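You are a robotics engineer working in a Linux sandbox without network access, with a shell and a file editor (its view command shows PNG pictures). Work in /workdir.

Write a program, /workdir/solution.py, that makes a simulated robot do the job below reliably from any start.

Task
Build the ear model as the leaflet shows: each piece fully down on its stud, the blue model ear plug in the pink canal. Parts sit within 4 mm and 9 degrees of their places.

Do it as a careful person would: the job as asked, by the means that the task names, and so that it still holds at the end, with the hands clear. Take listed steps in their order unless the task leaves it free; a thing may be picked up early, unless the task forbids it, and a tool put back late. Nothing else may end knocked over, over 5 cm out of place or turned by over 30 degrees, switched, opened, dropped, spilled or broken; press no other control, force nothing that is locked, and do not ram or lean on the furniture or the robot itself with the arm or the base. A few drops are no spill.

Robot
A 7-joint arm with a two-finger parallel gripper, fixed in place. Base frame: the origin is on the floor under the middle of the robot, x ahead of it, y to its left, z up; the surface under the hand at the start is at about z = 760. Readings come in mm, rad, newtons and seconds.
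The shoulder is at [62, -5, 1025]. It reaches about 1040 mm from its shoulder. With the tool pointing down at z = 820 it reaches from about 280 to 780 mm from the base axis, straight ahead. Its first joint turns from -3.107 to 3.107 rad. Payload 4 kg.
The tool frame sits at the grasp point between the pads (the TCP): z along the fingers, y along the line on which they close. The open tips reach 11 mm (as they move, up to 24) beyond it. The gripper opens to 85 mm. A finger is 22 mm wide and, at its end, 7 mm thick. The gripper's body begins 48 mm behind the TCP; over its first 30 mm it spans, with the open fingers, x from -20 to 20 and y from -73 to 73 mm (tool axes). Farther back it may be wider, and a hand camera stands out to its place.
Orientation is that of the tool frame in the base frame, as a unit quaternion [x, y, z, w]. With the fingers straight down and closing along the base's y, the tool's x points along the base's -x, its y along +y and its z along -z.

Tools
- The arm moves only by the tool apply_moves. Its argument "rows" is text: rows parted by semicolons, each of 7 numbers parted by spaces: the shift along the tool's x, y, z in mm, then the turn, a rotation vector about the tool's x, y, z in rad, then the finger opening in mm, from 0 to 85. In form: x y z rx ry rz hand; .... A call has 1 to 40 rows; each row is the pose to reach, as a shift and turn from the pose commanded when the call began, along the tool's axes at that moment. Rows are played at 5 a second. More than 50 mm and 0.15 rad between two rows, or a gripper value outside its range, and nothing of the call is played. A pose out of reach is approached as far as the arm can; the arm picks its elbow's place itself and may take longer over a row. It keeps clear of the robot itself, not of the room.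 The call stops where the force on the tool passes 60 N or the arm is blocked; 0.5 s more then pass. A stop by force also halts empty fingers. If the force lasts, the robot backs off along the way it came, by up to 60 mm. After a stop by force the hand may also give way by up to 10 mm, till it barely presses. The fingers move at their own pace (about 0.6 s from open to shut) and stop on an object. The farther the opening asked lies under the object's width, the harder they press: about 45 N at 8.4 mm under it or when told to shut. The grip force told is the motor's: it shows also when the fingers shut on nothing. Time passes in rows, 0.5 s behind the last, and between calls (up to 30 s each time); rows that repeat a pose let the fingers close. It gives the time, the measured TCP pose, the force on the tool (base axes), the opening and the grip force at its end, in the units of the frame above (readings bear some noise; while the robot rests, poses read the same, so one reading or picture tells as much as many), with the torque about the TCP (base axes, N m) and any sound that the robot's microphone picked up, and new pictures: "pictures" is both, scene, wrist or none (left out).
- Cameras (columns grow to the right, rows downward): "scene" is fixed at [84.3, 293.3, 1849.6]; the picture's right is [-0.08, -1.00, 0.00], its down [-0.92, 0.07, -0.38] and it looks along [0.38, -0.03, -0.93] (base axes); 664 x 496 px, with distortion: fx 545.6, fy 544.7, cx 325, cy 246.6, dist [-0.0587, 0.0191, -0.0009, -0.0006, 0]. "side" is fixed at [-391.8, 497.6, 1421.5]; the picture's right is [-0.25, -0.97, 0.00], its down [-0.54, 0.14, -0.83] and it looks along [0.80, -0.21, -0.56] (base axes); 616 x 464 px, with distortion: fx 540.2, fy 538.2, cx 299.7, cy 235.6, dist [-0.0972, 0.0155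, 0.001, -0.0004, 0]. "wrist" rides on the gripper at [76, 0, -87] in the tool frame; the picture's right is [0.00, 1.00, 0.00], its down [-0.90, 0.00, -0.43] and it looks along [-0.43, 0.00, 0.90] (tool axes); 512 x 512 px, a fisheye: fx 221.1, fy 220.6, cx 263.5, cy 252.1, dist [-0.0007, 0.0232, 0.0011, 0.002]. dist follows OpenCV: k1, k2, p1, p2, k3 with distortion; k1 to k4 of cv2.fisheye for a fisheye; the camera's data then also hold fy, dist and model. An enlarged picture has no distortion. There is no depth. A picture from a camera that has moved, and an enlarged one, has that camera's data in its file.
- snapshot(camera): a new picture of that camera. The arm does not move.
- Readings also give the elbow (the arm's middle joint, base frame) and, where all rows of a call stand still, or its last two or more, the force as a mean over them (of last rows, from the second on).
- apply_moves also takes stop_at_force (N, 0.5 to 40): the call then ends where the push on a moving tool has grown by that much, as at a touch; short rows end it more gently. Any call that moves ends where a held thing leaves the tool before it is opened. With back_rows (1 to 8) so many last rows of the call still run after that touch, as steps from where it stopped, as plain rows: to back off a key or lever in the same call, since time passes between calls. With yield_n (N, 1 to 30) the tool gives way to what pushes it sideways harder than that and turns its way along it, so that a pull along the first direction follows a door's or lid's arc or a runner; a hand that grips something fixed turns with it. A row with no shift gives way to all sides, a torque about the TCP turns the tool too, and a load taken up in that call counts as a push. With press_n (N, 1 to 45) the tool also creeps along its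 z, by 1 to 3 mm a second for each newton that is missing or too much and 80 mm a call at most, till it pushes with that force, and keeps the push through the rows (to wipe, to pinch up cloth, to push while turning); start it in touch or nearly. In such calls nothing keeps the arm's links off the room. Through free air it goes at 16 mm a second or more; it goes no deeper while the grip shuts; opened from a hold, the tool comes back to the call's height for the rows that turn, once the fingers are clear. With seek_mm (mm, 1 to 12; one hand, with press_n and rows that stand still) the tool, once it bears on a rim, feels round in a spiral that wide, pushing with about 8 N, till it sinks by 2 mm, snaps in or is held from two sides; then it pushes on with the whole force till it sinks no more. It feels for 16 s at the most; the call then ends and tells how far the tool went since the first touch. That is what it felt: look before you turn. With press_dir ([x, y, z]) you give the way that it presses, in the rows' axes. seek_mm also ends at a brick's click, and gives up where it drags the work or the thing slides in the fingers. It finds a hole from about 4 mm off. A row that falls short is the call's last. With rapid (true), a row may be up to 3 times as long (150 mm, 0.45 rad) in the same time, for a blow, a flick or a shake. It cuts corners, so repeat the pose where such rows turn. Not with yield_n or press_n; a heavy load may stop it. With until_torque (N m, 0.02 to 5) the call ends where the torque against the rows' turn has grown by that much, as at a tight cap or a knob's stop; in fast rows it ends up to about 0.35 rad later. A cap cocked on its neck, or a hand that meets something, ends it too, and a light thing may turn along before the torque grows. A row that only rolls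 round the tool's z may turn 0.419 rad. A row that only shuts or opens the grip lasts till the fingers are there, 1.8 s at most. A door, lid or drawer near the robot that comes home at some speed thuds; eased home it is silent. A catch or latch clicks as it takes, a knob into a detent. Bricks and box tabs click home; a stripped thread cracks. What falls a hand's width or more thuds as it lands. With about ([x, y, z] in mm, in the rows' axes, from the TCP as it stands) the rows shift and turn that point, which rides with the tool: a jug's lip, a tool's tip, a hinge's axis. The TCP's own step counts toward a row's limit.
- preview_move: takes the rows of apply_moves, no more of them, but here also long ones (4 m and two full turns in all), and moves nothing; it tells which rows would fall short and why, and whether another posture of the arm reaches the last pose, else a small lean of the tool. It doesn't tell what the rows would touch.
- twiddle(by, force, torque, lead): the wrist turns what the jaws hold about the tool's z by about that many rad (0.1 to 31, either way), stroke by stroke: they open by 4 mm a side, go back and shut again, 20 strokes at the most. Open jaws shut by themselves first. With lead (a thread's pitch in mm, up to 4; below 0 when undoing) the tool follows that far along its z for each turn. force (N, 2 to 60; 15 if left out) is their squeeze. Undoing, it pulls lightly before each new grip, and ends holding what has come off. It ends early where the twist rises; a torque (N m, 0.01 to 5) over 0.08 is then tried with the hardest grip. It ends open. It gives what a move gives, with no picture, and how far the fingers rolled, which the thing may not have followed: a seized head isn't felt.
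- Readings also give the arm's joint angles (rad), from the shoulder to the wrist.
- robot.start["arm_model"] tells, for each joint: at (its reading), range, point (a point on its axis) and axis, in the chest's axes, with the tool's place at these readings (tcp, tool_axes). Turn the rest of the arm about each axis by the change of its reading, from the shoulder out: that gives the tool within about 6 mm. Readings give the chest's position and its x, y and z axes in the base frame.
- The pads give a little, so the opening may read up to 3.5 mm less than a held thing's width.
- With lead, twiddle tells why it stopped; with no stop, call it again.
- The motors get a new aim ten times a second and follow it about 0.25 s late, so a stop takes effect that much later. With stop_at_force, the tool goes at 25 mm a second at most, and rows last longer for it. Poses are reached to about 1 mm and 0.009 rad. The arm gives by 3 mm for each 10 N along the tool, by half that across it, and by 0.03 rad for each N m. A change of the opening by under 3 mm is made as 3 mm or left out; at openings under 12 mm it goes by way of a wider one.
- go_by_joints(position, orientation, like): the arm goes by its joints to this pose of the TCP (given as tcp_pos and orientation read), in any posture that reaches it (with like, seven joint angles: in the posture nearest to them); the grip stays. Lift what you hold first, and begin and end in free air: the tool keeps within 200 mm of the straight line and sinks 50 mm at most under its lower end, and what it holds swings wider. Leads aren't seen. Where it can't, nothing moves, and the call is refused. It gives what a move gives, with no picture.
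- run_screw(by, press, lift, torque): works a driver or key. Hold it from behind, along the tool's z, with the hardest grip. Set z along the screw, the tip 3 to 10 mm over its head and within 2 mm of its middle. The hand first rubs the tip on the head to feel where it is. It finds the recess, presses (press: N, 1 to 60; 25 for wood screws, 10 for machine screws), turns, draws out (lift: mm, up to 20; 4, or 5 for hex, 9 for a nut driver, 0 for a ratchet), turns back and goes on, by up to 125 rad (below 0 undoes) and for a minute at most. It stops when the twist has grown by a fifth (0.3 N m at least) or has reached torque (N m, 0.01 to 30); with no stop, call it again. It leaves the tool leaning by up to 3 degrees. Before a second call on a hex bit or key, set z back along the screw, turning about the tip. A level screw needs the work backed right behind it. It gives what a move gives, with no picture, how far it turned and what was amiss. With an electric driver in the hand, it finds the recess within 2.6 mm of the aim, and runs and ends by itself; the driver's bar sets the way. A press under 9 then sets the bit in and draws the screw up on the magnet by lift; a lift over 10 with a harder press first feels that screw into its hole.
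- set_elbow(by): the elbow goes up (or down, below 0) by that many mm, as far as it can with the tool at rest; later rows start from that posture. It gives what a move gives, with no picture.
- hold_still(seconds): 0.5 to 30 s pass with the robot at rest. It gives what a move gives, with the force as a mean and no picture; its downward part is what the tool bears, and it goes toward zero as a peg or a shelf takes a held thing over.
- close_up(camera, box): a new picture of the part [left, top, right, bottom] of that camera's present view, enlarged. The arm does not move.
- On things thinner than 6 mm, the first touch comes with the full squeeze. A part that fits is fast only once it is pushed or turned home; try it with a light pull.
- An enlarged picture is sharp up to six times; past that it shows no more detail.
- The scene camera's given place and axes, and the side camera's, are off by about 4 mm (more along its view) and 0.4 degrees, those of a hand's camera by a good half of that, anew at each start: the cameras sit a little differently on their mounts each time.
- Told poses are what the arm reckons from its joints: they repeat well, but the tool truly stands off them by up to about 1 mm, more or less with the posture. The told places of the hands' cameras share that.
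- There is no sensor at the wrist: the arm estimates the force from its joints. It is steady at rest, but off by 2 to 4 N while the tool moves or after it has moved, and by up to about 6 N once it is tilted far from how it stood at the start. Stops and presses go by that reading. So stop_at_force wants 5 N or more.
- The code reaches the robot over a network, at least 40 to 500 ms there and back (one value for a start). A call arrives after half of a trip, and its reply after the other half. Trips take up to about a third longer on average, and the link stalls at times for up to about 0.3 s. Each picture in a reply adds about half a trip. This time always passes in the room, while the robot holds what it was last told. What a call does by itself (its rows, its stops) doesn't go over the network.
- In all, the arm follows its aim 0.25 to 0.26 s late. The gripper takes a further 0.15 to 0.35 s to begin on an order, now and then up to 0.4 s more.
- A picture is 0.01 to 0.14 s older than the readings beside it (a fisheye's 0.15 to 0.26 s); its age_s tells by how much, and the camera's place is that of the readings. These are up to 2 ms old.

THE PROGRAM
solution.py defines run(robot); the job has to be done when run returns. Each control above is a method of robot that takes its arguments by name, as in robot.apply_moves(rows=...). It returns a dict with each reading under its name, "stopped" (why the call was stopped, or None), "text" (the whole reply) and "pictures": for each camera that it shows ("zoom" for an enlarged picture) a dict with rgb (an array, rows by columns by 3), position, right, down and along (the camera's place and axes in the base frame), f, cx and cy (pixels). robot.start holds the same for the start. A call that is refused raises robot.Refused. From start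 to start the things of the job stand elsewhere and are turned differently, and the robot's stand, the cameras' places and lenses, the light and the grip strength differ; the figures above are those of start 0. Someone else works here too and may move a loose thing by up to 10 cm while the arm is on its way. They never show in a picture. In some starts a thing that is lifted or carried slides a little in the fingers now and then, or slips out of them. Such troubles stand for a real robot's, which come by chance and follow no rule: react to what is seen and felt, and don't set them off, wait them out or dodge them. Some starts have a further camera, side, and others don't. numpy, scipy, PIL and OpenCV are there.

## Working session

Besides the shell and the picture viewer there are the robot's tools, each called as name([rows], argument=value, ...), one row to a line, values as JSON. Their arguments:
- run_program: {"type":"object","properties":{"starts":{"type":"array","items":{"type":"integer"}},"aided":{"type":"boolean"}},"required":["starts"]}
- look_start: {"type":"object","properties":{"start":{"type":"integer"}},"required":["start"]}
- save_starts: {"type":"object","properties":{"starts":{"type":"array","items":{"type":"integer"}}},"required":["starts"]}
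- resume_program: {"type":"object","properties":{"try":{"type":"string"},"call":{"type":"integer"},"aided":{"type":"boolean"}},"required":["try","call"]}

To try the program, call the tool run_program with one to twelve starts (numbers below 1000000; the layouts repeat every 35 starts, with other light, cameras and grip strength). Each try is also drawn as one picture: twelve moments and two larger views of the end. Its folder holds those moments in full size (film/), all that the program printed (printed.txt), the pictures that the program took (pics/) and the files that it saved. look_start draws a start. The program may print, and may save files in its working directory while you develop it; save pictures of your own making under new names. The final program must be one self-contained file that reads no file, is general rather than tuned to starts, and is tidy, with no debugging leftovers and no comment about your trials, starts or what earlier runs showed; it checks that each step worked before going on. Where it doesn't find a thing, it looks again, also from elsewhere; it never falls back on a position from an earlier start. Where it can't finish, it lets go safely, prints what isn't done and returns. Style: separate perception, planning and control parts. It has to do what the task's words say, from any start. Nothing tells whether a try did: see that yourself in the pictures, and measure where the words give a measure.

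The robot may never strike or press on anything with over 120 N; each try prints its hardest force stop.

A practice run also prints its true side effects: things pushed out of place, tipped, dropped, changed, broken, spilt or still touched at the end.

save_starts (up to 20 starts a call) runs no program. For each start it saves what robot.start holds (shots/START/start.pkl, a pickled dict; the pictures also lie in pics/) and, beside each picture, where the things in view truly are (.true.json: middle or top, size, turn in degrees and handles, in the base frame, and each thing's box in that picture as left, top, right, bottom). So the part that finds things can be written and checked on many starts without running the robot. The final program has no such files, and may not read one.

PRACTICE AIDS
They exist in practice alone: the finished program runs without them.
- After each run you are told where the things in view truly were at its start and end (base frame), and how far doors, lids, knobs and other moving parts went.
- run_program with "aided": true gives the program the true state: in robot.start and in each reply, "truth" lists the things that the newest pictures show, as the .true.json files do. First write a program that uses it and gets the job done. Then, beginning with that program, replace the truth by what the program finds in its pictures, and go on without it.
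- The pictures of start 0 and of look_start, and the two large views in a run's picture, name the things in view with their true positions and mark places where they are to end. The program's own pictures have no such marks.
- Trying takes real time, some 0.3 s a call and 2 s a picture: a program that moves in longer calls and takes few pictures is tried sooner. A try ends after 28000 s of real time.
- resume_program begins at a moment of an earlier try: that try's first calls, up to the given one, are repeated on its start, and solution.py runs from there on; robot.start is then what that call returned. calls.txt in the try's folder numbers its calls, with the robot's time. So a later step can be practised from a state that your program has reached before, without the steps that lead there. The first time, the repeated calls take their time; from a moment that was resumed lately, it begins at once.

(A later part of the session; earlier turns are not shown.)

```bash
cd /workdir && wc -l dev/src/*.py && cat dev/build.py && cat dev/debug.py && cat dev/src/70_job.py
```

```text
   170 dev/src/10_geometry.py
   129 dev/src/20_kit.py
   112 dev/src/21_kit_data.py
    59 dev/src/25_hand.py
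   242 dev/src/30_view.py
   203 dev/src/32_base.py
   217 dev/src/34_pieces.py
   131 dev/src/40_reach.py
   118 dev/src/41_bench.py
   354 dev/src/42_grips.py
   134 dev/src/50_arm.py
   187 dev/src/60_lookout.py
   149 dev/src/70_job.py
  2205 total
import glob,sys,os
def source(): return ''.join(open(f).read() for f in sorted(glob.glob('/workdir/dev/src/*.py')))
def load():
    import types
    open('/workdir/tmp/sol_now.py','w').write(source()); sys.path.insert(0,'/workdir/tmp')
    import importlib; importlib.invalidate_caches(); sys.dont_write_bytecode=True
    return importlib.import_module('sol_now')
if __name__=='__main__':
    s=source()
    for extra in sys.argv[1:]: s+='\n\n'+open(extra).read()
    s=s.replace('MODE_HERE',os.environ.get('MODE',''))
    open('/workdir/solution.py','w').write(s); compile(s,'solution.py','exec'); print(len(s.splitlines()),'lines')
# ---- development hooks, never part of the final program
import pickle, time, traceback, os
_TR={}; _LOG=[]; _T0=time.time(); _CUR=[None]
def _r(x,n=1): return np.round(np.asarray(x,float),n).tolist()
def _keep(v): return dict(picture=v.picture,camera=v.camera,tool=v.tool,gap=v.gap,screens=v.screens)
def _say(*a): print('   .',*a)
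def _dev(A,B):
    return f'd{_r(A[:3,3]-B[:3,3])} r{_r(rotation_vector(A@inverse(B))/DEG)}'
def _vs(piece,F):
    t=_TR.get(piece.name)
    if not t: return ''
    c=apply(F,(piece.corners.min(0)+piece.corners.max(0))/2)
    return f"| truth d{_r(c-t['centre'])} tilt {tilt_of(F)/DEG:.0f}/{t['tilt']} dyaw {wrap(np.arctan2(F[1,0],F[0,0])-t['yaw']*DEG)/DEG:.1f}"
class _Rob:
    def __init__(s,r): s.r=r; s.start=r.start; s.Refused=r.Refused; s.n=0; s.up(r.start)
    def up(s,x):
        for t in x.get('truth') or []: _TR[t['name']]=t
        return x
    def __getattr__(s,k):
        def f(**a):
            s.n+=1; x=s.up(getattr(s.r,k)(**a))
            if x.get('stopped') and 'stop_at_force' not in a: _say('STOP',s.n,k,x['stopped'],x['tcp_pos'],x['force'])
            return x
        return f
_fit=fit_edges; _LAST=[None]
def fit_edges(piece,frame,views,prior,reaches=(2.5,1.5,1.0,0.8)):
    out=_fit(piece,frame,views,prior,reaches); _LAST[0]=(frame,views,prior,out); return out
def _wrap(cls,name,after):
    f=getattr(cls,name)
    def g(self,*a,**k):
        _LAST[0]=None; out=None
        try: out=f(self,*a,**k); return out
        finally: after(self,out,*a,**k)
    setattr(cls,name,g)
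def _fitlog(tag):
    def after(self,out,piece,*a,**k):
        if not _LAST[0]: return
        F0,views,prior,(F,sh)=_LAST[0]
        _LOG.append(dict(tag=tag,piece=piece.name,views=[_keep(v) for v in views],start=F0,fit=F,shares=sh,plate=self.bench.plate,seated=[p.name for p in self.bench.seated],truth=_TR.get(piece.name),call=self.arm.robot.n))
        if tag=='hand': T=inverse(views[0].tool); F0,F1=T@F0,T@F
        else: F1=F
        _say(f'#{self.arm.robot.n} L{len(_LOG)-1}',tag,_r(sh,2),_dev(F1,F0),_vs(piece,F) if tag=='confirm' else '')
    return after
_wrap(Lookout,'confirm',_fitlog('confirm')); _wrap(Lookout,'in_hand',_fitlog('hand')); _wrap(Lookout,'is_seated',_fitlog('seated'))
_loc=locate
def locate(piece,views,sightings,bench):
    R=_loc(piece,views,sightings,bench); F,sh=R.frame,R.share; b=_CUR[0].bench
    _LOG.append(dict(tag='locate',piece=piece.name,views=[_keep(v) for v in views],fit=F,shares=sh,plate=b.plate,board=b.board,cast=_CUR[0].cast,seated=[p.name for p in b.seated],place=b.loose[piece].place,truth=_TR.get(piece.name)))
    _say(f'#{_CUR[0].arm.robot.n} L{len(_LOG)-1} locate {piece.name} {sh:.2f} at',_r(F[:3,3],0),f'tilt {tilt_of(F)/DEG:.0f}','sight',_r([s.score for s in sightings],2),_vs(piece,F)); return R
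_rp=refit_plate
def refit_plate(edges,view,plate,covered=None):
    P,sh=_rp(edges,view,plate,covered); _LOG.append(dict(tag='plate',views=[_keep(view)],start=plate,fit=P,covered=covered,shares=sh)); n=len(edges.match(view,P,.8,covered).points)
    _say(f'L{len(_LOG)-1} plate {sh:.2f} n{n}',_dev(P,plate)); return P,sh
_cal=calibrate
def calibrate(edges,views,plate):
    P,E,sh=_cal(edges,views,plate); b=_TR.get('ear model base',{}); _LOG.append(dict(tag='calib',views=[_keep(v) for v in views],start=plate,fit=P,mount=E))
    _say('plate',_r(P[:3,3],2),_r(yaw_of(P)/DEG,2),'tilt',_r(tilt_of(P)/DEG,2),b.get('centre'),b.get('yaw'),'mount',_r(E[:3,3]),_r(rotation_vector(E)/DEG,2),_r(sh,2)); return P,E,sh
_li=Lookout.__init__
def _init(self,arm): _CUR[0]=self; _li(self,arm)
Lookout.__init__=_init
_wrap(Arm,'feel',lambda s,out,goal,*a,**k: s.reading['stopped'] and _say(f'#{s.robot.n} feel left',_r((s.tool-goal)[:3,3]),'F',s.reading['force'],str(s.reading['stopped'])[:40]))
_wrap(Builder,'take',lambda s,out,p,F,pl: _say(f'#{s.arm.robot.n} take w {pl.grip.width:.1f} gap {s.arm.gap} open {pl.opening:.0f} lean {lean_of(F@pl.grip.frame)/DEG:.0f} cost {pl.cost:.1f} goal tilt {tilt_of(pl.goal)/DEG:.0f} t={time.time()-_T0:.0f}'))
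_wrap(Builder,'prepare',lambda s,out: _say('board',_r(apply(inverse(s.bench.plate),s.bench.board[:3,3])),_r(wrap(yaw_of(s.bench.board)-yaw_of(s.bench.plate))/DEG,2),{p.name[:4]:_r(v.score,2) for p,v in s.bench.loose.items()}))
_MODE='MODE_HERE'
if _MODE=='awkward':
    def _build(self):
        for p in KIT:
            t=_TR.get(p.name)
            if t and (t['tilt']>25 or np.hypot(*t['centre'][:2])>850): self.mount(p)
    Builder.build=_build
_run=run
def run(robot):
    try: _run(_Rob(robot))
    except Exception: traceback.print_exc(file=__import__('sys').stdout)
    finally: pickle.dump(_LOG,open('log.pkl','wb'))


# ======================================================================
# The job
# ======================================================================

class Builder:
    """Takes the pieces one by one to their seats, checking each step."""
    ATTEMPTS = 9
    HOVER = 32.0
    SQUEEZE = 12.0

    def __init__(self, arm):
        self.arm = arm
        self.lookout = Lookout(arm)
        self.bench = self.lookout.bench
        self.load = None

    def prepare(self):
        self.arm.set_fingers(FULL_GAP)
        self.lookout.measure_plate()
        views = self.lookout.survey(Lookout.NEAR_PLACES)
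        for view in views:
            view.screens = []
        self.bench.board = refit_board(views, find_board(views, self.bench.plate))

    def build(self):
        for piece in KIT:
            if piece not in self.bench.seated:
                self.mount(piece)

    def mount(self, piece):
        """Tries until the piece is seen in its seat, or the attempts are used up."""
        moved = False
        for attempt in range(self.ATTEMPTS):
            try:
                frame = self.lookout.inspect(piece, 0.5 * (-1) ** attempt * (attempt > 0))
                limit = plan_seating(self.bench, piece).cost + (8 if moved else 2.5)
                plan = plan_seating(self.bench, piece, frame, limit) if tilt_of(frame) < 1 * DEG else None
                if plan:
                    self.take(piece, frame, plan)
                    self.seat(piece, plan)
                    return print(f'{piece.name}: seated')
                plan = plan_moving(self.bench, piece, frame, moved)
                if not plan:
                    raise Trouble('there is no way to grip it')
                self.take(piece, frame, plan)
                self.lay(plan)
                moved = True
                print(f'{piece.name}: laid on the board for a better grip')
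            except Trouble as trouble:
                print(f'{piece.name}: {trouble}')
                self.recover()

    def carry(self, goal):
        """Travels with the load until the tool is at the goal."""
        piece, grip = self.load
        self.arm.travel(goal, self.bench.floor, apply(inverse(grip.frame), piece.corners))
        self.check_hold()

    def check_hold(self):
        if not self.arm.holding:
            raise Trouble('it slipped out of the fingers')

    def take(self, piece, frame, plan):
        """Grips a lying piece and lifts it."""
        arm, grip = self.arm, plan.grip
        arm.travel(backed_off(frame @ grip.frame), self.bench.floor)
        arm.set_fingers(plan.opening)
        frame = self.lookout.confirm(piece, frame)
        tool = frame @ grip.frame
        arm.settle(backed_off(tool))
        if arm.feel(tool) > 2.5:
            arm.move(backed_off(tool))
            raise Trouble('the fingers met something on their way down')
        arm.set_fingers(grip.width - self.SQUEEZE)
        if not -4.5 < arm.gap - grip.width < 2.5:
            self.let_go(plan.opening)
            raise Trouble('the fingers did not close on it as planned')
        held = inverse(arm.tool) @ frame
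        held[1, 3] = inverse(grip.frame)[1, 3]
        self.load = (piece, replace(grip, frame=inverse(held)))
        arm.move(shift(z=10) @ arm.tool, shift(z=50) @ arm.tool, step=12)
        self.check_hold()

    def let_go(self, opening):
        """Opens the fingers and draws them clear."""
        arm = self.arm
        arm.set_fingers(opening)
        self.load = None
        arm.move(backed_off(arm.tool, 12), backed_off(arm.tool), step=10)
        arm.set_fingers(FULL_GAP)

    def lay(self, plan):
        """Lays the load down on the board."""
        piece, grip = self.load
        tool = plan.goal @ grip.frame
        self.carry(shift(z=self.HOVER) @ tool)
        self.arm.feel(shift(z=-5) @ tool)
        self.bench.note(piece, plan.goal)
        self.let_go(plan.release)

    def measure_load(self):
        piece, grip = self.load
        held = self.lookout.in_hand(piece, inverse(grip.frame))
        self.load = (piece, replace(grip, frame=inverse(held)))
        return held

    def seat(self, piece, plan):
        """Sets the load on its stud, lets go, and looks whether it sits."""
        arm, bench = self.arm, self.bench
        held = self.measure_load()
        self.carry(shift(z=self.HOVER) @ bench.seat(piece) @ inverse(held))
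        for _ in range(3):
            held = self.measure_load()
            goal = self.lookout.plate_under(piece, held) @ piece.seat @ inverse(held)
            arm.settle(shift(z=self.HOVER) @ goal)
            if arm.feel(shift(z=10) @ goal) < 2:
                arm.settle(shift(z=10) @ goal)
                arm.feel(shift(z=-5) @ goal)
            self.check_hold()
            if (inverse(goal) @ arm.tool)[2, 3] > -2.5:
                break
            arm.move(shift(z=self.HOVER) @ goal, step=12)
        else:
            raise Trouble('it does not go down on its stud')
        self.let_go(plan.release)
        if not self.lookout.check_seat(piece):
            bench.note(piece, bench.seat(piece))
            raise Trouble('it is not seen in its seat')
        bench.seated.append(piece)
        bench.loose.pop(piece, None)

    def recover(self):
        """Gets the hand empty, open and clear after a step that went wrong."""
        arm = self.arm
        arm.follow([raised(arm.tool, hand_corners(arm.gap), self.bench.floor)], step=12)
        if self.load and arm.holding:
            piece, grip = self.load
            _, attitude = way_to_lay(piece, grip, ways_to_lay(piece, grip.frame, True))
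            self.lay(plan_laying(self.bench, piece, grip, attitude, arm.tool))
        self.load = None
        arm.set_fingers(FULL_GAP)


def run(robot):
    builder = Builder(Arm(robot))
    builder.prepare()
    builder.build()
```

```bash
cd /workdir && cat dev/src/60_lookout.py dev/src/50_arm.py
```

```text
# ======================================================================
# Control: taking the camera round and keeping the bench up to date
# ======================================================================

class Lookout:
    """Answers questions about the work place by moving the hand's camera and looking."""
    # Places to survey, in the board's frame: first the board and its borders, then farther out.
    NEAR_PLACES = [(-350, -60), (-350, 130), (-115, 120), (115, 120), (350, 130), (350, -60), (115, -90), (-115, -90)]
    FAR_PLACES = [(-440, -130), (-470, 50), (-400, 230), (-200, 250), (0, 250), (200, 250), (400, 230), (470, 50),
                  (440, -130), (230, -80), (230, 70), (0, 50), (-230, 70), (-230, -80), (0, -130)]

    def __init__(self, arm):
        self.arm = arm
        self.edges = PrintEdges()
        self.bench = Bench(self.spot_plate(arm.robot.start['pictures']))
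        self.cast = None
        self.mistakes = {piece: [] for piece in KIT}

    def view(self, target, radius, offset, margin=22, zone=None, **choices):
        """A view of a disc round the target, from about this offset to it."""
        zone = self.bench.zone(target) if zone is None else zone
        tool = viewpoint(target, radius, np.asarray(offset, float), zone, self.bench.floor, self.arm.tool, **choices)
        if tool is None:
            raise Trouble('a place is out of sight')
        self.arm.travel(tool, self.bench.floor)
        return self.look(ring(target, radius + margin))

    def look(self, points):
        view = self.arm.look(points)
        view.screens = [(frame @ shift(z=-1.5), box) for frame, box in self.bench.slabs]
        return view

    def spot_plate(self, pictures):
        """The plate's rough pose from the cameras' whole views; the arm makes way if need be."""
        views = [self.arm.hand_view(picture) if name == 'wrist' else View(picture)
                 for name, picture in pictures.items()]
        guess = shift(400, 0, TABLE_HEIGHT + BOARD_THICKNESS + PLATE_THICKNESS)
        for way in (-0.7, 0.7, 0.0, None):
            score, plate = max((find_plate(view, guess, 500) for view in views), key=lambda found: found[0])
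            if score > 0.6:
                return plate
            if way is not None:
                self.arm.travel(hand_pose(SHOULDER + apply(turn(z=way), (420, 0, 20))), TABLE_HEIGHT + 200)
                views = [self.arm.snapshot(name) for name in pictures]
        raise Trouble('the base plate was not found')

    def overlook_plate(self, roll=None):
        """Finds the plate anew from above."""
        bench = self.bench
        view = self.view(bench.plate[:3, 3], 130, 340 * UP, 130, bench.zone(), roll=roll)
        score, plate = find_plate(view, bench.plate, 120)
        if score < 0.4:
            raise Trouble('the base plate is not where it was')
        bench.plate = plate

    def measure_plate(self):
        """Measures the plate's pose and the camera's mount from six well-spread views."""
        bench, roll = self.bench, 1.6 * (1 if self.arm.joints[6] > 0 else -1)
        self.overlook_plate(roll)
        views = []
        for along, share, lean in ((-70, 1, 0), (70, 1, 0.45), (-50, 0, 0.45), (50, 0, -0.45), (-70, -1, -0.45), (70, -1, 0)):
            target = apply(bench.plate, (along, 0, 0))
            back = -hand_pose(target, 0, (0, lean))[:3, 2]
            views.append(self.view(target, 80, 190 * back, zone=bench.zone(), roll=roll * share, side_lean=lean))
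        for view in views:
            view.screens = []
        plate, error, share = calibrate(self.edges, views, bench.plate)
        if share < 0.3:
            raise Trouble('the print on the base plate does not fit')
        bench.plate, self.arm.mount_error = plate, self.arm.mount_error @ error
        self.cast = colour_cast(views, plate)

    def survey(self, places):
        """Looks at these places of the board's frame from above; gives the views."""
        views = []
        for place in places:
            target = apply(self.bench.board, (*place, 0))
            views.append(self.view(target, 140, 330 * UP, 30, self.bench.zone()))
            self.note_sightings(views[-1], target, 260)
        return views

    def sightings(self, top, piece):
        """The patches in a top view that may be the piece, the best first."""
        ignored = np.zeros_like(top.valid)
        for other, frame in self.bench.placed:
            corners = apply(frame, other.corners)
            region = top.region(corners[ConvexHull(top.cells(corners)).vertices])
            ignored |= region & (top.unlikeness(other) < top.unlikeness(piece))
        return [sighting for sighting in top.sightings(piece, ignored)
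                if all(np.linalg.norm((sighting.place - place)[:2]) > 20 for place in self.mistakes[piece])]

    def note_sightings(self, view, centre, radius):
        """Takes what a wide view shows of the loose pieces into the bench."""
        top = TopView(view, self.cast, self.bench.plate, centre, radius, 1.25)
        for piece in KIT:
            if piece not in self.bench.seated:
                known, found = self.bench.loose.get(piece), self.sightings(top, piece)
                if known and top.shows(known.rim):
                    near = [s for s in found if np.linalg.norm((s.place - known.place)[:2]) < 15]
                    known = self.bench.loose[piece] = near[0] if near else replace(known, score=0.1 * known.score)
                if found and found[0].score > min(known.score if known else 0, 0.6):
                    self.bench.loose[piece] = found[0]

    def find(self, piece):
        """Where a piece lies now: looks where it was, and then all round."""
        bench = self.bench
        if piece in bench.loose:
            place = bench.loose[piece].place
            self.note_sightings(self.view(place, 110, 300 * UP, 60, bench.zone()), place, 220)
        for place in self.NEAR_PLACES + self.FAR_PLACES:
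            if piece in bench.loose and bench.loose[piece].score > 0.3:
                break
            self.survey([place])
        if piece not in bench.loose:
            self.mistakes[piece].clear()
            raise Trouble('it was not found')
        return bench.loose[piece].place

    def close_views(self, piece, place, swing=0.0):
        """Three close views of a place: from above, and slanting from two sides."""
        inward = np.arctan2(*(0.6 * self.bench.plate[:2, 3] - place[:2])[::-1]) + swing
        offsets = [apply(turn(z=inward + way), (aside, 0, 165)) for way, aside in ((0, 0), (1.1, 85), (-1.1, 85))]
        return [self.view(place, piece.radius + 8, offset) for offset in offsets]

    def inspect(self, piece, swing=0.0):
        """Finds a loose piece and measures its pose."""
        bench, place = self.bench, self.find(piece)
        views = self.close_views(piece, place, swing)
        if abs(outside(BOARD, [apply(inverse(bench.board), place)])[0]) < piece.radius + 15:
            bench.board = refit_board(views, bench.board, (3, 2))
        sightings = []
        for view in views:
            found = self.sightings(TopView(view, self.cast, bench.plate, place, piece.radius + 35, 0.6), piece)
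            sightings += [s for s in found if np.linalg.norm((s.place - place)[:2]) < 25][:1]
        fit = locate(piece, views, sightings, bench) if len(sightings) > 1 else Fit(None, 0, 0)
        if fit.merit < 0.55:
            bench.loose[piece].score = 0.0
            self.mistakes[piece] += [place] if fit.share < 0.35 and sightings else []
            raise Trouble('it is not clear how it lies')
        bench.note(piece, fit.frame)
        return fit.frame

    def confirm(self, piece, frame):
        """Checks from the hand's present place that a piece still lies there; refines its pose."""
        view = self.look(ring(apply(frame, piece.middle), piece.radius + 14))
        prior = Prior(frame, (2, 2, 0.3, 1e-3, 1e-3, 0.05), np.eye(3))
        frame, shares = fit_edges(piece, frame, [view], prior, (3.0, 1.5, 1.0))
        if shares[0] < 0.35:
            raise Trouble('it no longer lies where it did')
        return frame

    def in_hand(self, piece, held):
        """The held piece's pose in the tool frame, starting from what it should be."""
        view = self.look(ring(apply(self.arm.tool @ held, piece.middle), piece.radius + 12))
        frame, axes = view.tool @ held, view.tool[:3, :3]
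        frame, shares = fit_edges(piece, frame, [view], Prior(frame, (2, 1, 0.5, 0.01, 0.02, 0.06), axes))
        if shares[0] < 0.4:
            raise Trouble('it does not sit in the fingers as it should')
        return inverse(view.tool) @ frame

    def plate_under(self, piece, held):
        """The plate's pose as seen from where the hand now holds a piece over its seat."""
        bench = self.bench
        view = self.look(ring(bench.seat(piece)[:3, 3], 95))
        view.screens = []
        covered = covered_by(view, [*bench.placed, (piece, view.tool @ held)])
        plate, share = refit_plate(self.edges, view, bench.plate, covered)
        if share < 0.25:
            raise Trouble('the base plate is not where it was')
        return plate

    def is_seated(self, piece, views):
        """Whether the views show a piece in its seat."""
        seat = self.bench.seat(piece)
        prior = Prior(seat, (2, 2, 3, 0.05, 0.05, 0.05), np.eye(3))
        frame, shares = fit_edges(piece, seat, views, prior, (3.5, 2.0, 1.2, 0.8))
        off = apply(frame, piece.middle) - apply(seat, piece.middle)
        return (shares.mean() > 0.35 and np.linalg.norm(off[:2]) < 2.8 and off[2] < 2.8
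                and difference(frame, seat)[1] < 7 * DEG)

    def check_seat(self, piece):
        """Looks at a piece's seat from two opposite sides."""
        place = apply(self.bench.seat(piece), piece.middle)
        aside = 75 * unit((self.arm.tool @ CAMERA_MOUNT)[:3, 3] * (1, 1, 0) - place * (1, 1, 0))
        return self.is_seated(piece, [self.view(place, piece.radius + 4, way * aside + 165 * UP, 14) for way in (1, -1)])


# ======================================================================
# Control: moving the arm and taking pictures
# ======================================================================

class Trouble(Exception):
    """A step did not work; the caller looks again and tries anew."""


class Arm:
    """Moves the tool to poses in the base frame and takes views with the hand's camera."""

    def __init__(self, robot):
        self.robot = robot
        self.reading = robot.start
        self.opening = min(robot.start['finger_gap'], FULL_GAP)
        self.lens = robot.start['pictures']['wrist']
        self.mount_error = np.eye(4)
        self.told_offsets = []

    @property
    def tool(self):
        return pose(Rotation.from_quat(self.reading['orientation']).as_matrix(), self.reading['tcp_pos'])

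    @property
    def gap(self):
        return self.reading['finger_gap']

    @property
    def joints(self):
        return np.array(self.reading['joint angles'])

    @property
    def holding(self):
        return self.gap > self.opening + 3

    def follow(self, poses, step=40.0, rest=1, **options):
        """Goes through the poses; gives the reason if the robot stopped short, else None."""
        rows, previous = [], self.tool
        for goal in poses:
            distance, angle = difference(previous, goal)
            count = max(1, int(np.ceil(max(distance / step, angle / 0.125))))
            relative = inverse(previous) @ goal
            whole = np.r_[relative[:3, 3], rotation_vector(relative)]
            rows += [previous @ twist(whole * k / count) for k in range(1, count + 1)]
            previous = goal
        rows += [previous] * rest
        for first in range(0, len(rows), 40):
            moves = [inverse(self.tool) @ row for row in rows[first:first + 40]]
            text = ';'.join(' '.join(f'{v:.4f}' for v in (*move[:3, 3], *rotation_vector(move), self.opening))
                            for move in moves)
            self.reading = self.robot.apply_moves(rows=text, **options)
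            if self.reading['stopped']:
                return self.reading['stopped']
        return None

    def move(self, *poses, step=40.0):
        """Goes through poses in free air."""
        stopped = self.follow(poses, step)
        distance, angle = difference(self.tool, poses[-1])
        if stopped or distance > 12 or angle > 0.08:
            raise Trouble(f'a move ended early ({stopped or "out of reach"})')

    def settle(self, goal):
        """Takes out what is left between the tool and a nearby pose."""
        for _ in range(3):
            distance, angle = difference(self.tool, goal)
            if distance < 0.5 and angle < 0.004:
                return
            self.move(goal)

    def feel(self, goal, force=6.0):
        """Goes slowly toward a pose until something is touched; gives the distance left."""
        self.follow([goal], step=4.0, stop_at_force=force)
        return difference(self.tool, goal)[0]

    def set_fingers(self, opening):
        self.opening = float(np.clip(opening, 0, FULL_GAP))
        self.reading = self.robot.apply_moves(rows=';'.join([f'0 0 0 0 0 0 {self.opening:.1f}'] * 4))

    def travel(self, goal, floor, load=None):
        """Goes to a pose, rising so that the hand and its load (tool frame) pass over the floor."""
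        body = hand_corners(self.gap) if load is None else np.vstack([hand_corners(self.gap), load])
        step = 45 if load is None else 32
        roll_now, roll = roll_and_lean(self.tool, self.joints[6])[0], roll_and_lean(goal, posture(goal)[6])[0]
        plain = posture(self.tool)
        swivel = 1.0 if plain is None else np.abs(self.joints - plain)[[2, 4]].max()
        if abs(roll - roll_now) > 1.2 or swivel > 0.5:
            place = turning_point(self.tool, goal)
            before, after = (raised(hand_pose(place, angle), body, floor + min(30 * swivel, 30))
                             for angle in (np.clip(roll_now, -2.95, 2.95), np.clip(roll, -2.95, 2.95)))
            self.cross(before, floor, body, step)
            self.swing(after)
        self.cross(goal, floor, body, step)

    def cross(self, goal, floor, body, step):
        """Goes up, across and down, pausing at the corners so as not to cut them."""
        poses = route(self.tool, self.joints[6], goal, floor, body)
        rise = poses[:1] * 2 if difference(self.tool, poses[0])[0] > 5 else []
        sink = [poses[-1], poses[-1], goal] if difference(goal, poses[-1])[0] > 5 else [goal]
        self.move(*rise, *poses[1:-1], *sink, step=step)

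    def swing(self, goal):
        """Turns the joints straight to a pose's plain posture; if refused, rows do the turning."""
        try:
            self.reading = self.robot.go_by_joints(
                position=goal[:3, 3].tolist(), like=posture(goal).tolist(),
                orientation=Rotation.from_matrix(goal[:3, :3]).as_quat().tolist())
        except self.robot.Refused:
            return
        if self.reading['stopped']:
            raise Trouble(f'a move ended early ({self.reading["stopped"]})')

    def hand_view(self, picture):
        """A view of the hand's camera, placed by the tool's pose and the calibrated mount."""
        told = told_pose(picture)
        self.told_offsets.append(told[:3, 3] - (self.tool @ CAMERA_MOUNT)[:3, 3])
        camera = shift(*-np.median(self.told_offsets, axis=0)) @ told
        return View(picture, camera @ self.mount_error, camera @ inverse(CAMERA_MOUNT), self.gap)

    def look(self, points):
        """An enlarged view of the hand's camera that takes in these points."""
        lens = View(self.lens, self.tool @ CAMERA_MOUNT @ self.mount_error)
        pixels = lens.project(points)
        middle, half = (pixels.max(0) + pixels.min(0)) / 2, max(np.ptp(pixels, axis=0).max() / 2, 30)
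        while np.linalg.norm(np.abs(middle - lens.centre) + half) > WIDEST_SIGHT * lens.focal[0]:
            middle, half = middle + 0.01 * (lens.centre - middle), max(0.985 * half, 30)
        box = [int(round(v)) for v in (*(middle - half), *(middle + half))]
        return self.hand_view(self.robot.close_up(camera='wrist', box=box)['pictures']['zoom'])

    def snapshot(self, camera):
        picture = self.robot.snapshot(camera=camera)['pictures'][camera]
        return self.hand_view(picture) if camera == 'wrist' else View(picture)
```

```bash
cd /workdir && cat dev/src/41_bench.py dev/src/42_grips.py
```

```text
# ======================================================================
# Planning: what stands where, and the room that it leaves the hand
# ======================================================================

def slab(outline, thickness):
    """The box under an outline."""
    return np.array([[(*outline.min(0), -thickness), (*outline.max(0), 0)]], float)


class Bench:
    """What is known of the work place: the tops, the loose pieces and the seated ones."""

    def __init__(self, plate):
        self.plate = plate
        self.board = plate @ shift(y=30, z=-PLATE_THICKNESS)
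        self.loose = {}
        self.seated = []

    @property
    def levels(self):
        """The heights of the table, the board and the plate."""
        return self.plate[2, 3] - np.array([PLATE_THICKNESS + BOARD_THICKNESS, PLATE_THICKNESS, 0])

    @property
    def floor(self):
        """The height from which on hand and load pass over all that lies about."""
        return self.plate[2, 3] + 46

    @property
    def slabs(self):
        """The board and the plate, each as a frame with a box."""
        return [(self.board, slab(BOARD, BOARD_THICKNESS)), (self.plate, slab(PLATE, PLATE_THICKNESS))]

    def zone(self, *places):
        return zone_round(apply(self.board, with_height(BOARD)), *places)

    def seat(self, piece):
        return self.plate @ piece.seat

    @property
    def placed(self):
        """The seated pieces, each with its pose."""
        return [(piece, self.seat(piece)) for piece in self.seated]

    def note(self, piece, frame):
        """Records where a loose piece lies."""
        corners = apply(frame, piece.corners)
        self.loose[piece] = Sighting(corners[ConvexHull(corners[:, :2]).vertices],
                                     apply(frame, piece.middle), frame[:3, 3] + 300 * UP, 1.0)

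    def level_under(self, points, inset=0.0):
        """The height of the top under each point, with the slabs taken so much smaller."""
        board, plate = ((np.abs(apply(inverse(frame), points)[..., :2]) < box[0, 1, :2] - inset).all(-1)
                        for frame, box in self.slabs)
        return self.levels[np.where(plate, 2, board)]

    def hovering(self, piece, frame):
        """How far a piece in this pose would be above what is to bear it."""
        corners = apply(frame, piece.corners)
        gap = (corners[:, 2] - self.level_under(corners, 2.5)).min()
        if gap > 2:
            things = self.things(piece, frame[:3, 3], piece.length, loose=False)
            if len(things):
                gap = min(gap, cKDTree(things).query(apply(frame, piece.cloud[::4]))[0].min())
        return gap

    def heights(self, points):
        """How far each point is from the nearest top."""
        return np.min([points[:, 2] - self.levels[0],
                       *(box_distances(box, apply(inverse(frame), points)) for frame, box in self.slabs)], axis=0)

    def things(self, without, near, radius, loose=True):
        """Points on all that stands within a radius of a place, but for one piece."""
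        points = [np.zeros((0, 3))]
        for piece in KIT:
            if piece is without:
                continue
            if piece in self.seated:
                points.append(apply(self.seat(piece), piece.cloud))
                continue
            if piece.seat[2, 3] == 0:
                points.append(apply(self.seat(piece), with_height(resample(piece.socket[:, :2], 2), STUD_HEIGHT)))
            if loose and piece in self.loose:
                rim = self.loose[piece].rim[:, :2]
                patch = np.vstack([resample(rim, 3), grid_within(rim, 6)])
                points += [with_height(patch, self.levels[1] + rise) for rise in (0, 12, 24)]
        points = np.vstack(points)
        return points[np.linalg.norm(points[:, :2] - near[:2], axis=1) < radius]


def room_from(points, tool, gap, most=10.0):
    """The distance between the hand and the nearest of the points, up to a bound."""
    boxes = padded_boxes(gap)
    corners = apply(tool, box_corners(boxes)).reshape(-1, 8, 3)
    low = corners[..., 2].min(1) < points[:, 2].max(initial=0) + most
    if not low.any():
        return most
    near = ((points > corners[low].min((0, 1)) - most) & (points < corners[low].max((0, 1)) + most)).all(1)
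    return box_distances(boxes[low], apply(inverse(tool), points[near])).min(initial=most)


class Surroundings:
    """The room for the hand round one place."""

    def __init__(self, bench, piece, place):
        self.bench = bench
        self.things = bench.things(piece, place, 170)
        self.edges = np.vstack([apply(frame, with_height(resample(rectangle(*box[0, 0, :2], *box[0, 1, :2]), 2)))
                                for frame, box in bench.slabs])

    def from_tops(self, tool, gap):
        return min(self.bench.heights(apply(tool, box_corners(padded_boxes(gap)))).min(),
                   room_from(self.edges, tool, gap))

    def from_things(self, tool, gap):
        return room_from(self.things, tool, gap)


# ======================================================================
# Planning: grips, and where a piece goes with them
# ======================================================================

@dataclass
class Grip:
    """The tool's pose in a piece's frame, and the piece's width between the pads."""
    frame: np.ndarray
    width: float
    cost: float


@dataclass
class Plan:
    """A grip with the openings before and after it, and the pose in which the piece is to end."""
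    grip: Grip
    opening: float
    goal: np.ndarray
    release: float
    cost: float


@dataclass
class Pinch:
    """Two facing places on a piece's wall: a frame midway, with y through them."""
    frame: np.ndarray
    pad_offset: float
    width: float
    cost: float

    def grip(self, depth, pitch=0.0, flip=0.0, cost=0.0):
        """The grip whose tips go this far past the pinch's frame."""
        frame = (self.frame @ turn(y=pitch) @ shift(x=self.pad_offset) @ turn(z=flip) @ POINTING_DOWN
                 @ shift(z=depth - tip_reach(self.width)))
        return Grip(frame, self.width, self.cost + cost)


PINCH_HEIGHT = 8.0
APPROACH = 38.0
STEEPEST_LEAN = 63 * DEG


@cache
def pinches(piece):
    """The ways in which flat pads hold a piece by its wall, the firmest first."""
    rim = resample(piece.outline, 0.5)
    rim_normals = outward_normals(rim, 2)
    found = []
    for angle in np.arange(0, 180, 2) * DEG:
        spin = turn(z=angle)[:2, :2]
        points, normals, middle = rim @ spin, rim_normals @ spin, piece.middle[:2] @ spin
        for pad in np.arange(points[:, 0].min() - 8, points[:, 0].max() + 8, 1.5):
            covered = np.flatnonzero(np.abs(points[:, 0] - pad) < PAD_HALF_WIDTH - 0.5)
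            x, y = points[covered].T
            width = np.ptp(y)
            left, right = covered[y > y.max() - 0.25], covered[y < y.min() + 0.25]
            lines = unit(points[left, None] - points[right])
            squareness = np.min([(lines * normals[left, None]).sum(2), -(lines * normals[right]).sum(2),
                                 lines[..., 1]], axis=0)
            slant = np.arccos(min(squareness.max(), 1))
            if slant > 22 * DEG or not 9 < width < FULL_GAP - 9:
                continue
            centre = (points[left, 0].mean() + points[right, 0].mean()) / 2
            off_pad = max(np.abs(points[side, 0] - pad).min() for side in (left, right))
            seating = min(np.ptp(y + 0.07 * x), np.ptp(y - 0.07 * x)) - width
            cost = (slant / (6 * DEG) + max(0, off_pad - 6) / 2 + abs(centre - middle[0]) / 12
                    + abs(pad - centre) / 20 + 1 - np.clip(seating / 0.5, -1, 1) + max(0, width - 62) / 8)
            found.append(Pinch(turn(z=angle) @ shift(centre, (y.max() + y.min()) / 2, PINCH_HEIGHT),
                               pad - centre, width, cost))
    return sorted(found, key=lambda pinch: pinch.cost)


def face_pinch(piece):
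    """The pinch between a piece's base and the crest of its top."""
    top = piece.surface[:, 2].max()
    crest = piece.surface[piece.surface[:, 2] > top - 0.5]
    x, y, _ = crest[np.linalg.norm(crest - piece.middle, axis=1).argmin()]
    return Pinch(shift(x, y, top / 2) @ turn(x=90 * DEG), 0, top, 4.0)


def distinct_pinches(piece):
    """The firmest pinch of each group of similar ones."""
    kept = {}
    for pinch in pinches(piece):
        kept.setdefault((round(yaw_of(pinch.frame) / (6 * DEG)), *np.round(pinch.frame[:2, 3] / 10)), pinch)
    return [*kept.values(), face_pinch(piece)]


def shortfall(room, wanted, least):
    """The cost of having less room than wanted: from 0 up to 3 at the least, then infinite."""
    return np.inf if room < least else 3 * max(0.0, (wanted - room) / (wanted - least)) ** 2


def cheapest(candidates, assess, limit=np.inf):
    """The plan of least cost under a limit, given that none costs less than its candidate."""
    best = None
    for candidate in sorted(candidates, key=lambda c: c.cost):
        if candidate.cost >= limit:
            break
        plan = assess(candidate, limit)
        if plan and plan.cost < limit:
            best, limit = plan, plan.cost
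    return best


def backed_off(tool, distance=APPROACH):
    return tool @ shift(z=-distance)


def lean_cost(lean):
    return (lean / (35 * DEG)) ** 2


def tip_cost(room):
    return shortfall(room, 3.0, 0.6)


class FreePick:
    """Judges grips on a piece that lies alone on a flat top."""

    def __init__(self, piece, attitude):
        self.piece, self.frame = piece, lying(piece, attitude, 0)

    def heights(self, points):
        return points[:, 2]

    def judge(self, grip, limit=np.inf):
        return tip_cost(apply(self.frame @ grip.frame, box_corners(padded_boxes(grip.width)))[:, 2].min()), None


class Pick:
    """Judges grips on a piece as it lies."""

    def __init__(self, bench, piece, frame):
        self.piece, self.frame, self.heights = piece, frame, bench.heights
        self.around = Surroundings(bench, piece, frame[:3, 3])
        self.zone = bench.zone(apply(frame, piece.corners))

    def judge(self, grip, limit=np.inf):
        """The cost of taking the piece with this grip, and the opening to come with."""
        tool = self.frame @ grip.frame
        if lean_of(tool) > STEEPEST_LEAN:
            return np.inf, None
        cost = 2 * strain(tool, backed_off(tool), shift(z=60) @ tool)
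        if cost < limit:
            cost += trespass(tool, grip.width + 10, self.zone) / 5
            cost += tip_cost(self.around.from_tops(tool, grip.width))
        if cost >= limit:
            return np.inf, None
        body = apply(self.frame, self.piece.cloud)
        choices = []
        for spare, price in ((16, 0), (11, 0.3), (7, 1.2)):
            gap = min(grip.width + spare, FULL_GAP)
            choices.append((cost + price + tip_cost(self.around.from_tops(tool, gap))
                            + shortfall(self.around.from_things(tool, gap), 8.0, 0.5)
                            + shortfall(room_from(body, tool, gap, 3.0), 3.0, 1.5), gap))
            if choices[-1][0] < cost + price + 0.3:
                break
        return min(choices)


def hidden_share(piece, grip):
    """The part of a held piece's rim that the fingers hide from the hand's camera."""
    rim = resample(piece.outline, 4)
    points = apply(inverse(grip.frame), np.vstack([with_height(rim, 2), with_height(rim, 13)]))
    return np.mean(behind_hand(np.eye(4), grip.width, CAMERA_MOUNT[:3, 3], points))


def plan_seating(bench, piece, frame=None, limit=np.inf):
    """The best plan that takes a piece from where it lies straight to its seat, or None.

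    With no pose given, it is the plan for a piece that lies as well as can be.
    """
    pick = None if frame is None else Pick(bench, piece, frame)
    seat = bench.seat(piece)
    around = Surroundings(bench, piece, seat[:3, 3])

    def assess(grip, limit):
        tool = seat @ grip.frame
        cost = grip.cost + 2 * strain(tool) + 3 * hidden_share(piece, grip)
        if cost < limit:
            cost += 2 * shortfall(around.from_things(tool, grip.width + 4), 2.5, 0.3)
        if cost >= limit:
            return None
        effort, opening = pick.judge(grip, limit - cost) if pick else (0, None)
        if pick and np.isfinite(effort):
            effort += 0.1 * abs(posture(tool)[6] - posture(frame @ grip.frame)[6])
        if cost + effort >= limit:
            return None
        release = next((gap for gap in (grip.width + 10, grip.width + 7)
                        if around.from_things(tool, gap) > 2.5), grip.width + 4)
        return Plan(grip, opening, seat, release, cost + effort)

    return cheapest([pinch.grip(PINCH_HEIGHT - tips, 0, flip, (tips - 4) / 4 + np.linalg.norm(pinch.frame[:2, 3]) / 25)
                     for pinch in pinches(piece)[:600] for tips in (4, 7, 9.5) for flip in (0, np.pi)], assess, limit)


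def bite(piece, grip):
    """How far within the pads' rims the places lie that they meet first; 0 if not as planned."""
    x, y, z = apply(inverse(grip.frame), piece.surface).T
    within = np.minimum(PAD_HALF_WIDTH - np.abs(x), tip_reach(grip.width) - z)
    y, within = y[within > 0], within[within > 0]
    if not len(y) or np.abs(y).max() > grip.width / 2 + 0.8:
        return 0.0
    return min(within[side * y > grip.width / 2 - 0.15].max(initial=0) for side in (1, -1))


def lying(piece, attitude, level):
    """The pose of a piece with this attitude that just touches a level top, over the origin."""
    corners = apply(attitude, piece.corners)
    return shift(*-apply(attitude, piece.middle)[:2], level - corners[:, 2].min()) @ attitude


def tipping_margins(piece, axis, angles):
    """How far a piece, tipped by each angle about a level axis, is from falling off its base."""
    edges = piece.footprint
    limits = np.arctan2(-edges @ (*piece.middle[:2], 1), piece.middle[2])
    tips = np.arctan(np.outer(np.tan(angles), edges[:, :2] @ (axis[1], -axis[0])))
    return (limits - tips).min(1)


def ways_to_lay(piece, hand, upside_down):
    """Attitudes in which to let go of a piece held with a hand so turned in its frame; with costs.

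    It is to fall back on its base; if it came upside down, its side will do for now.
    """
    axis = hand[:3, 1] if abs(hand[2, 1]) < 0.7 else hand[:3, 0]
    axis = unit(axis * (1, 1, 0))
    angles = np.arange(-56, 57, 4) * DEG
    ways = [(abs(angle) / (10 * DEG) + shortfall(margin, 20 * DEG, 7 * DEG), angle)
            for angle, margin in zip(angles, tipping_margins(piece, axis, angles))]
    if upside_down:
        ways += [(9 + abs(angle - 84) / 12, side * angle * DEG) for angle in range(60, 93, 4) for side in (-1, 1)]
    prices, angles = np.array(ways).T
    leans = np.arccos(np.clip(-hand[2, 2] * np.cos(angles) - np.cross(axis, hand[:3, 2])[2] * np.sin(angles), -1, 1))
    costs = np.where(leans < STEEPEST_LEAN, prices + lean_cost(leans), np.inf)
    return [(costs[k], turn(*axis * angles[k])) for k in np.argsort(costs)[:8] if np.isfinite(costs[k])]


def way_to_lay(piece, grip, ways):
    """The best of these ways, given that the hand keeps off the top or the piece drops very little."""
    corners = apply(grip.frame, box_corners(padded_boxes(grip.width + 3)))
    best = (np.inf, None)
    for cost, attitude in ways:
        if cost < best[0]:
            heights = corners @ attitude[2, :3] - (piece.corners @ attitude[2, :3]).min()
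            cost += 2 * shortfall(heights.min(), 2.0, -5.0) + shortfall(heights[-8 * len(WRIST_BOXES):].min(), 3, 0)
            best = (cost, attitude) if cost < best[0] else best
    return best


def plan_laying(bench, piece, grip, attitude, start):
    """Where on the board to lay a gripped piece so that it is easy to take again, or None."""
    level = lying(piece, attitude, bench.levels[1])
    things = bench.things(piece, bench.board[:3, 3], 600)
    crowd = cKDTree(np.vstack([things[:, :2], apply(bench.plate, with_height(resample(PLATE, 5)))[:, :2]]))
    spots = apply(bench.board, with_height(grid_within(BOARD * 0.93, 15)))
    spots = spots[outside(PLATE, apply(inverse(bench.plate), spots)) > 20]
    release = min(grip.width + (12 if abs((attitude @ grip.frame)[2, 1]) < 0.3 else 5), FULL_GAP)
    upright = tilt_of(attitude) < 58 * DEG
    rest = lying(piece, turn_onto(attitude[:3, 2], UP) @ attitude, bench.levels[1]) if upright else level
    sequel = plan_seating(bench, piece) if upright else plan_taking(FreePick(piece, attitude))
    candidates = []
    for yaw in np.arange(0, 360, 20) * DEG:
        turned = turn(z=yaw) @ level
        rim = apply(turned, piece.corners)
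        rim = resample(rim[ConvexHull(rim[:, :2]).vertices, :2], 8)
        rims = spots[:, None, :2] + rim
        room = crowd.query(rims)[0].min(1)
        inside = (BOARD.max(0) - np.abs((rims - bench.board[:2, 3]) @ bench.board[:2, :2])).min((1, 2))
        for spot, free, margin in zip(spots, room, inside):
            cost = (shortfall(free, 36, 6) + shortfall(margin, 22, 6) + np.linalg.norm(spot - start[:3, 3]) / 500
                    + ((np.linalg.norm(spot[:2] - SHOULDER[:2]) - 520) / 150) ** 2)
            if np.isfinite(cost):
                candidates.append(Plan(grip, None, shift(*spot[:2]) @ turned, release, cost))

    def assess(plan, limit):
        tool = plan.goal @ grip.frame
        cost = (plan.cost + 2 * strain(tool, backed_off(tool), shift(z=70) @ tool)
                + trespass(tool, plan.release, bench.zone()) / 5 + 0.2 * difference(start, tool)[1])
        if cost < limit:
            around = Surroundings(bench, piece, tool[:3, 3])
            cost += shortfall(around.from_things(tool, plan.release), 8, 1)
            cost += shortfall(around.from_tops(shift(z=7) @ tool, plan.release), 1.5, 0.5)
        if cost < limit and sequel:
            pick = Pick(bench, piece, plan.goal @ inverse(level) @ rest)
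            cost += min(pick.judge(sequel.grip)[0], 4 if upright else 20)
        return replace(plan, cost=cost)

    return cheapest(candidates, assess)


@dataclass
class Approach:
    """A pinch with the hand pitched about it, and the ways in which it can lay the piece."""
    pinch: Pinch
    pitch: float
    ways: list
    cost: float


def plan_taking(pick, limit=26.0, righting=True):
    """The best grip for righting a piece, or for only shifting it; the goal is just an attitude."""
    piece, frame = pick.piece, pick.frame
    approaches = []
    for pinch, pitch in itertools.product(distinct_pinches(piece), np.arange(-180, 180, 6) * DEG):
        pitched = pinch.frame @ turn(y=pitch)
        lean, skew = tilt_of(frame @ pitched), np.arcsin(min(abs((frame @ pitched)[2, 1]), 1))
        if lean < STEEPEST_LEAN and skew < 40 * DEG:
            ways = (ways_to_lay(piece, pitched @ POINTING_DOWN, tilt_of(frame) > 110 * DEG) if righting
                    else [(0, pose(frame[:3, :3]))])
            if ways:
                cost = pinch.cost + lean_cost(lean) + skew / (12 * DEG) + ways[0][0]
                approaches.append(Approach(pinch, pitch, ways, cost))

    def assess(approach, limit):
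        pinch, ways = approach.pinch, approach.ways
        pitched = frame @ pinch.frame @ turn(y=approach.pitch)
        plans = []
        for offset in (0, -4, 4, -8, 8):
            tips = itertools.product((offset - PAD_HALF_WIDTH, offset + PAD_HALF_WIDTH),
                                     (-pinch.width / 2 - 9, pinch.width / 2 + 9), [0])
            deepest = min(5.5, (pick.heights(apply(pitched, list(tips))).min() - 1.1) / pitched[2, 2])
            for less, flip in itertools.product((0, 1, 2.5), (0, np.pi)):
                cost = approach.cost - ways[0][0] + abs(offset) / 8 + less / 4
                if deepest - less > -3 and cost + ways[0][0] < limit:
                    grip = replace(pinch, pad_offset=offset).grip(deepest - less, approach.pitch, flip)
                    price, attitude = way_to_lay(piece, grip, ways)
                    plans.append(Plan(grip, None, attitude, None, cost + price))
        return cheapest(plans, complete, limit)

    def complete(plan, limit):
        cost = plan.cost + shortfall(bite(piece, plan.grip), 4.5, 0.7) * 1.5
        effort, opening = pick.judge(plan.grip, limit - cost) if cost < limit else (np.inf, None)
        return replace(plan, opening=opening, cost=cost + effort)

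    return cheapest(approaches, assess, limit)


def plan_moving(bench, piece, frame, moved):
    """The best plan that lays an awkward piece where and how it is easier to take, or None.

    A fallen piece that is hard to right where it lies is first shifted to a better place.
    """
    pick = Pick(bench, piece, frame)
    fallen = tilt_of(frame) > 58 * DEG
    ideal = plan_taking(FreePick(piece, pose(frame[:3, :3]))) if fallen and not moved else None
    taking = plan_taking(pick, ideal.cost + 4 if ideal else 30)
    if fallen and not taking:
        taking = plan_taking(pick, 30, righting=False)
    laying = taking and plan_laying(bench, piece, taking.grip, taking.goal, frame @ taking.grip.frame)
    return laying and replace(laying, opening=taking.opening, cost=taking.cost)
```

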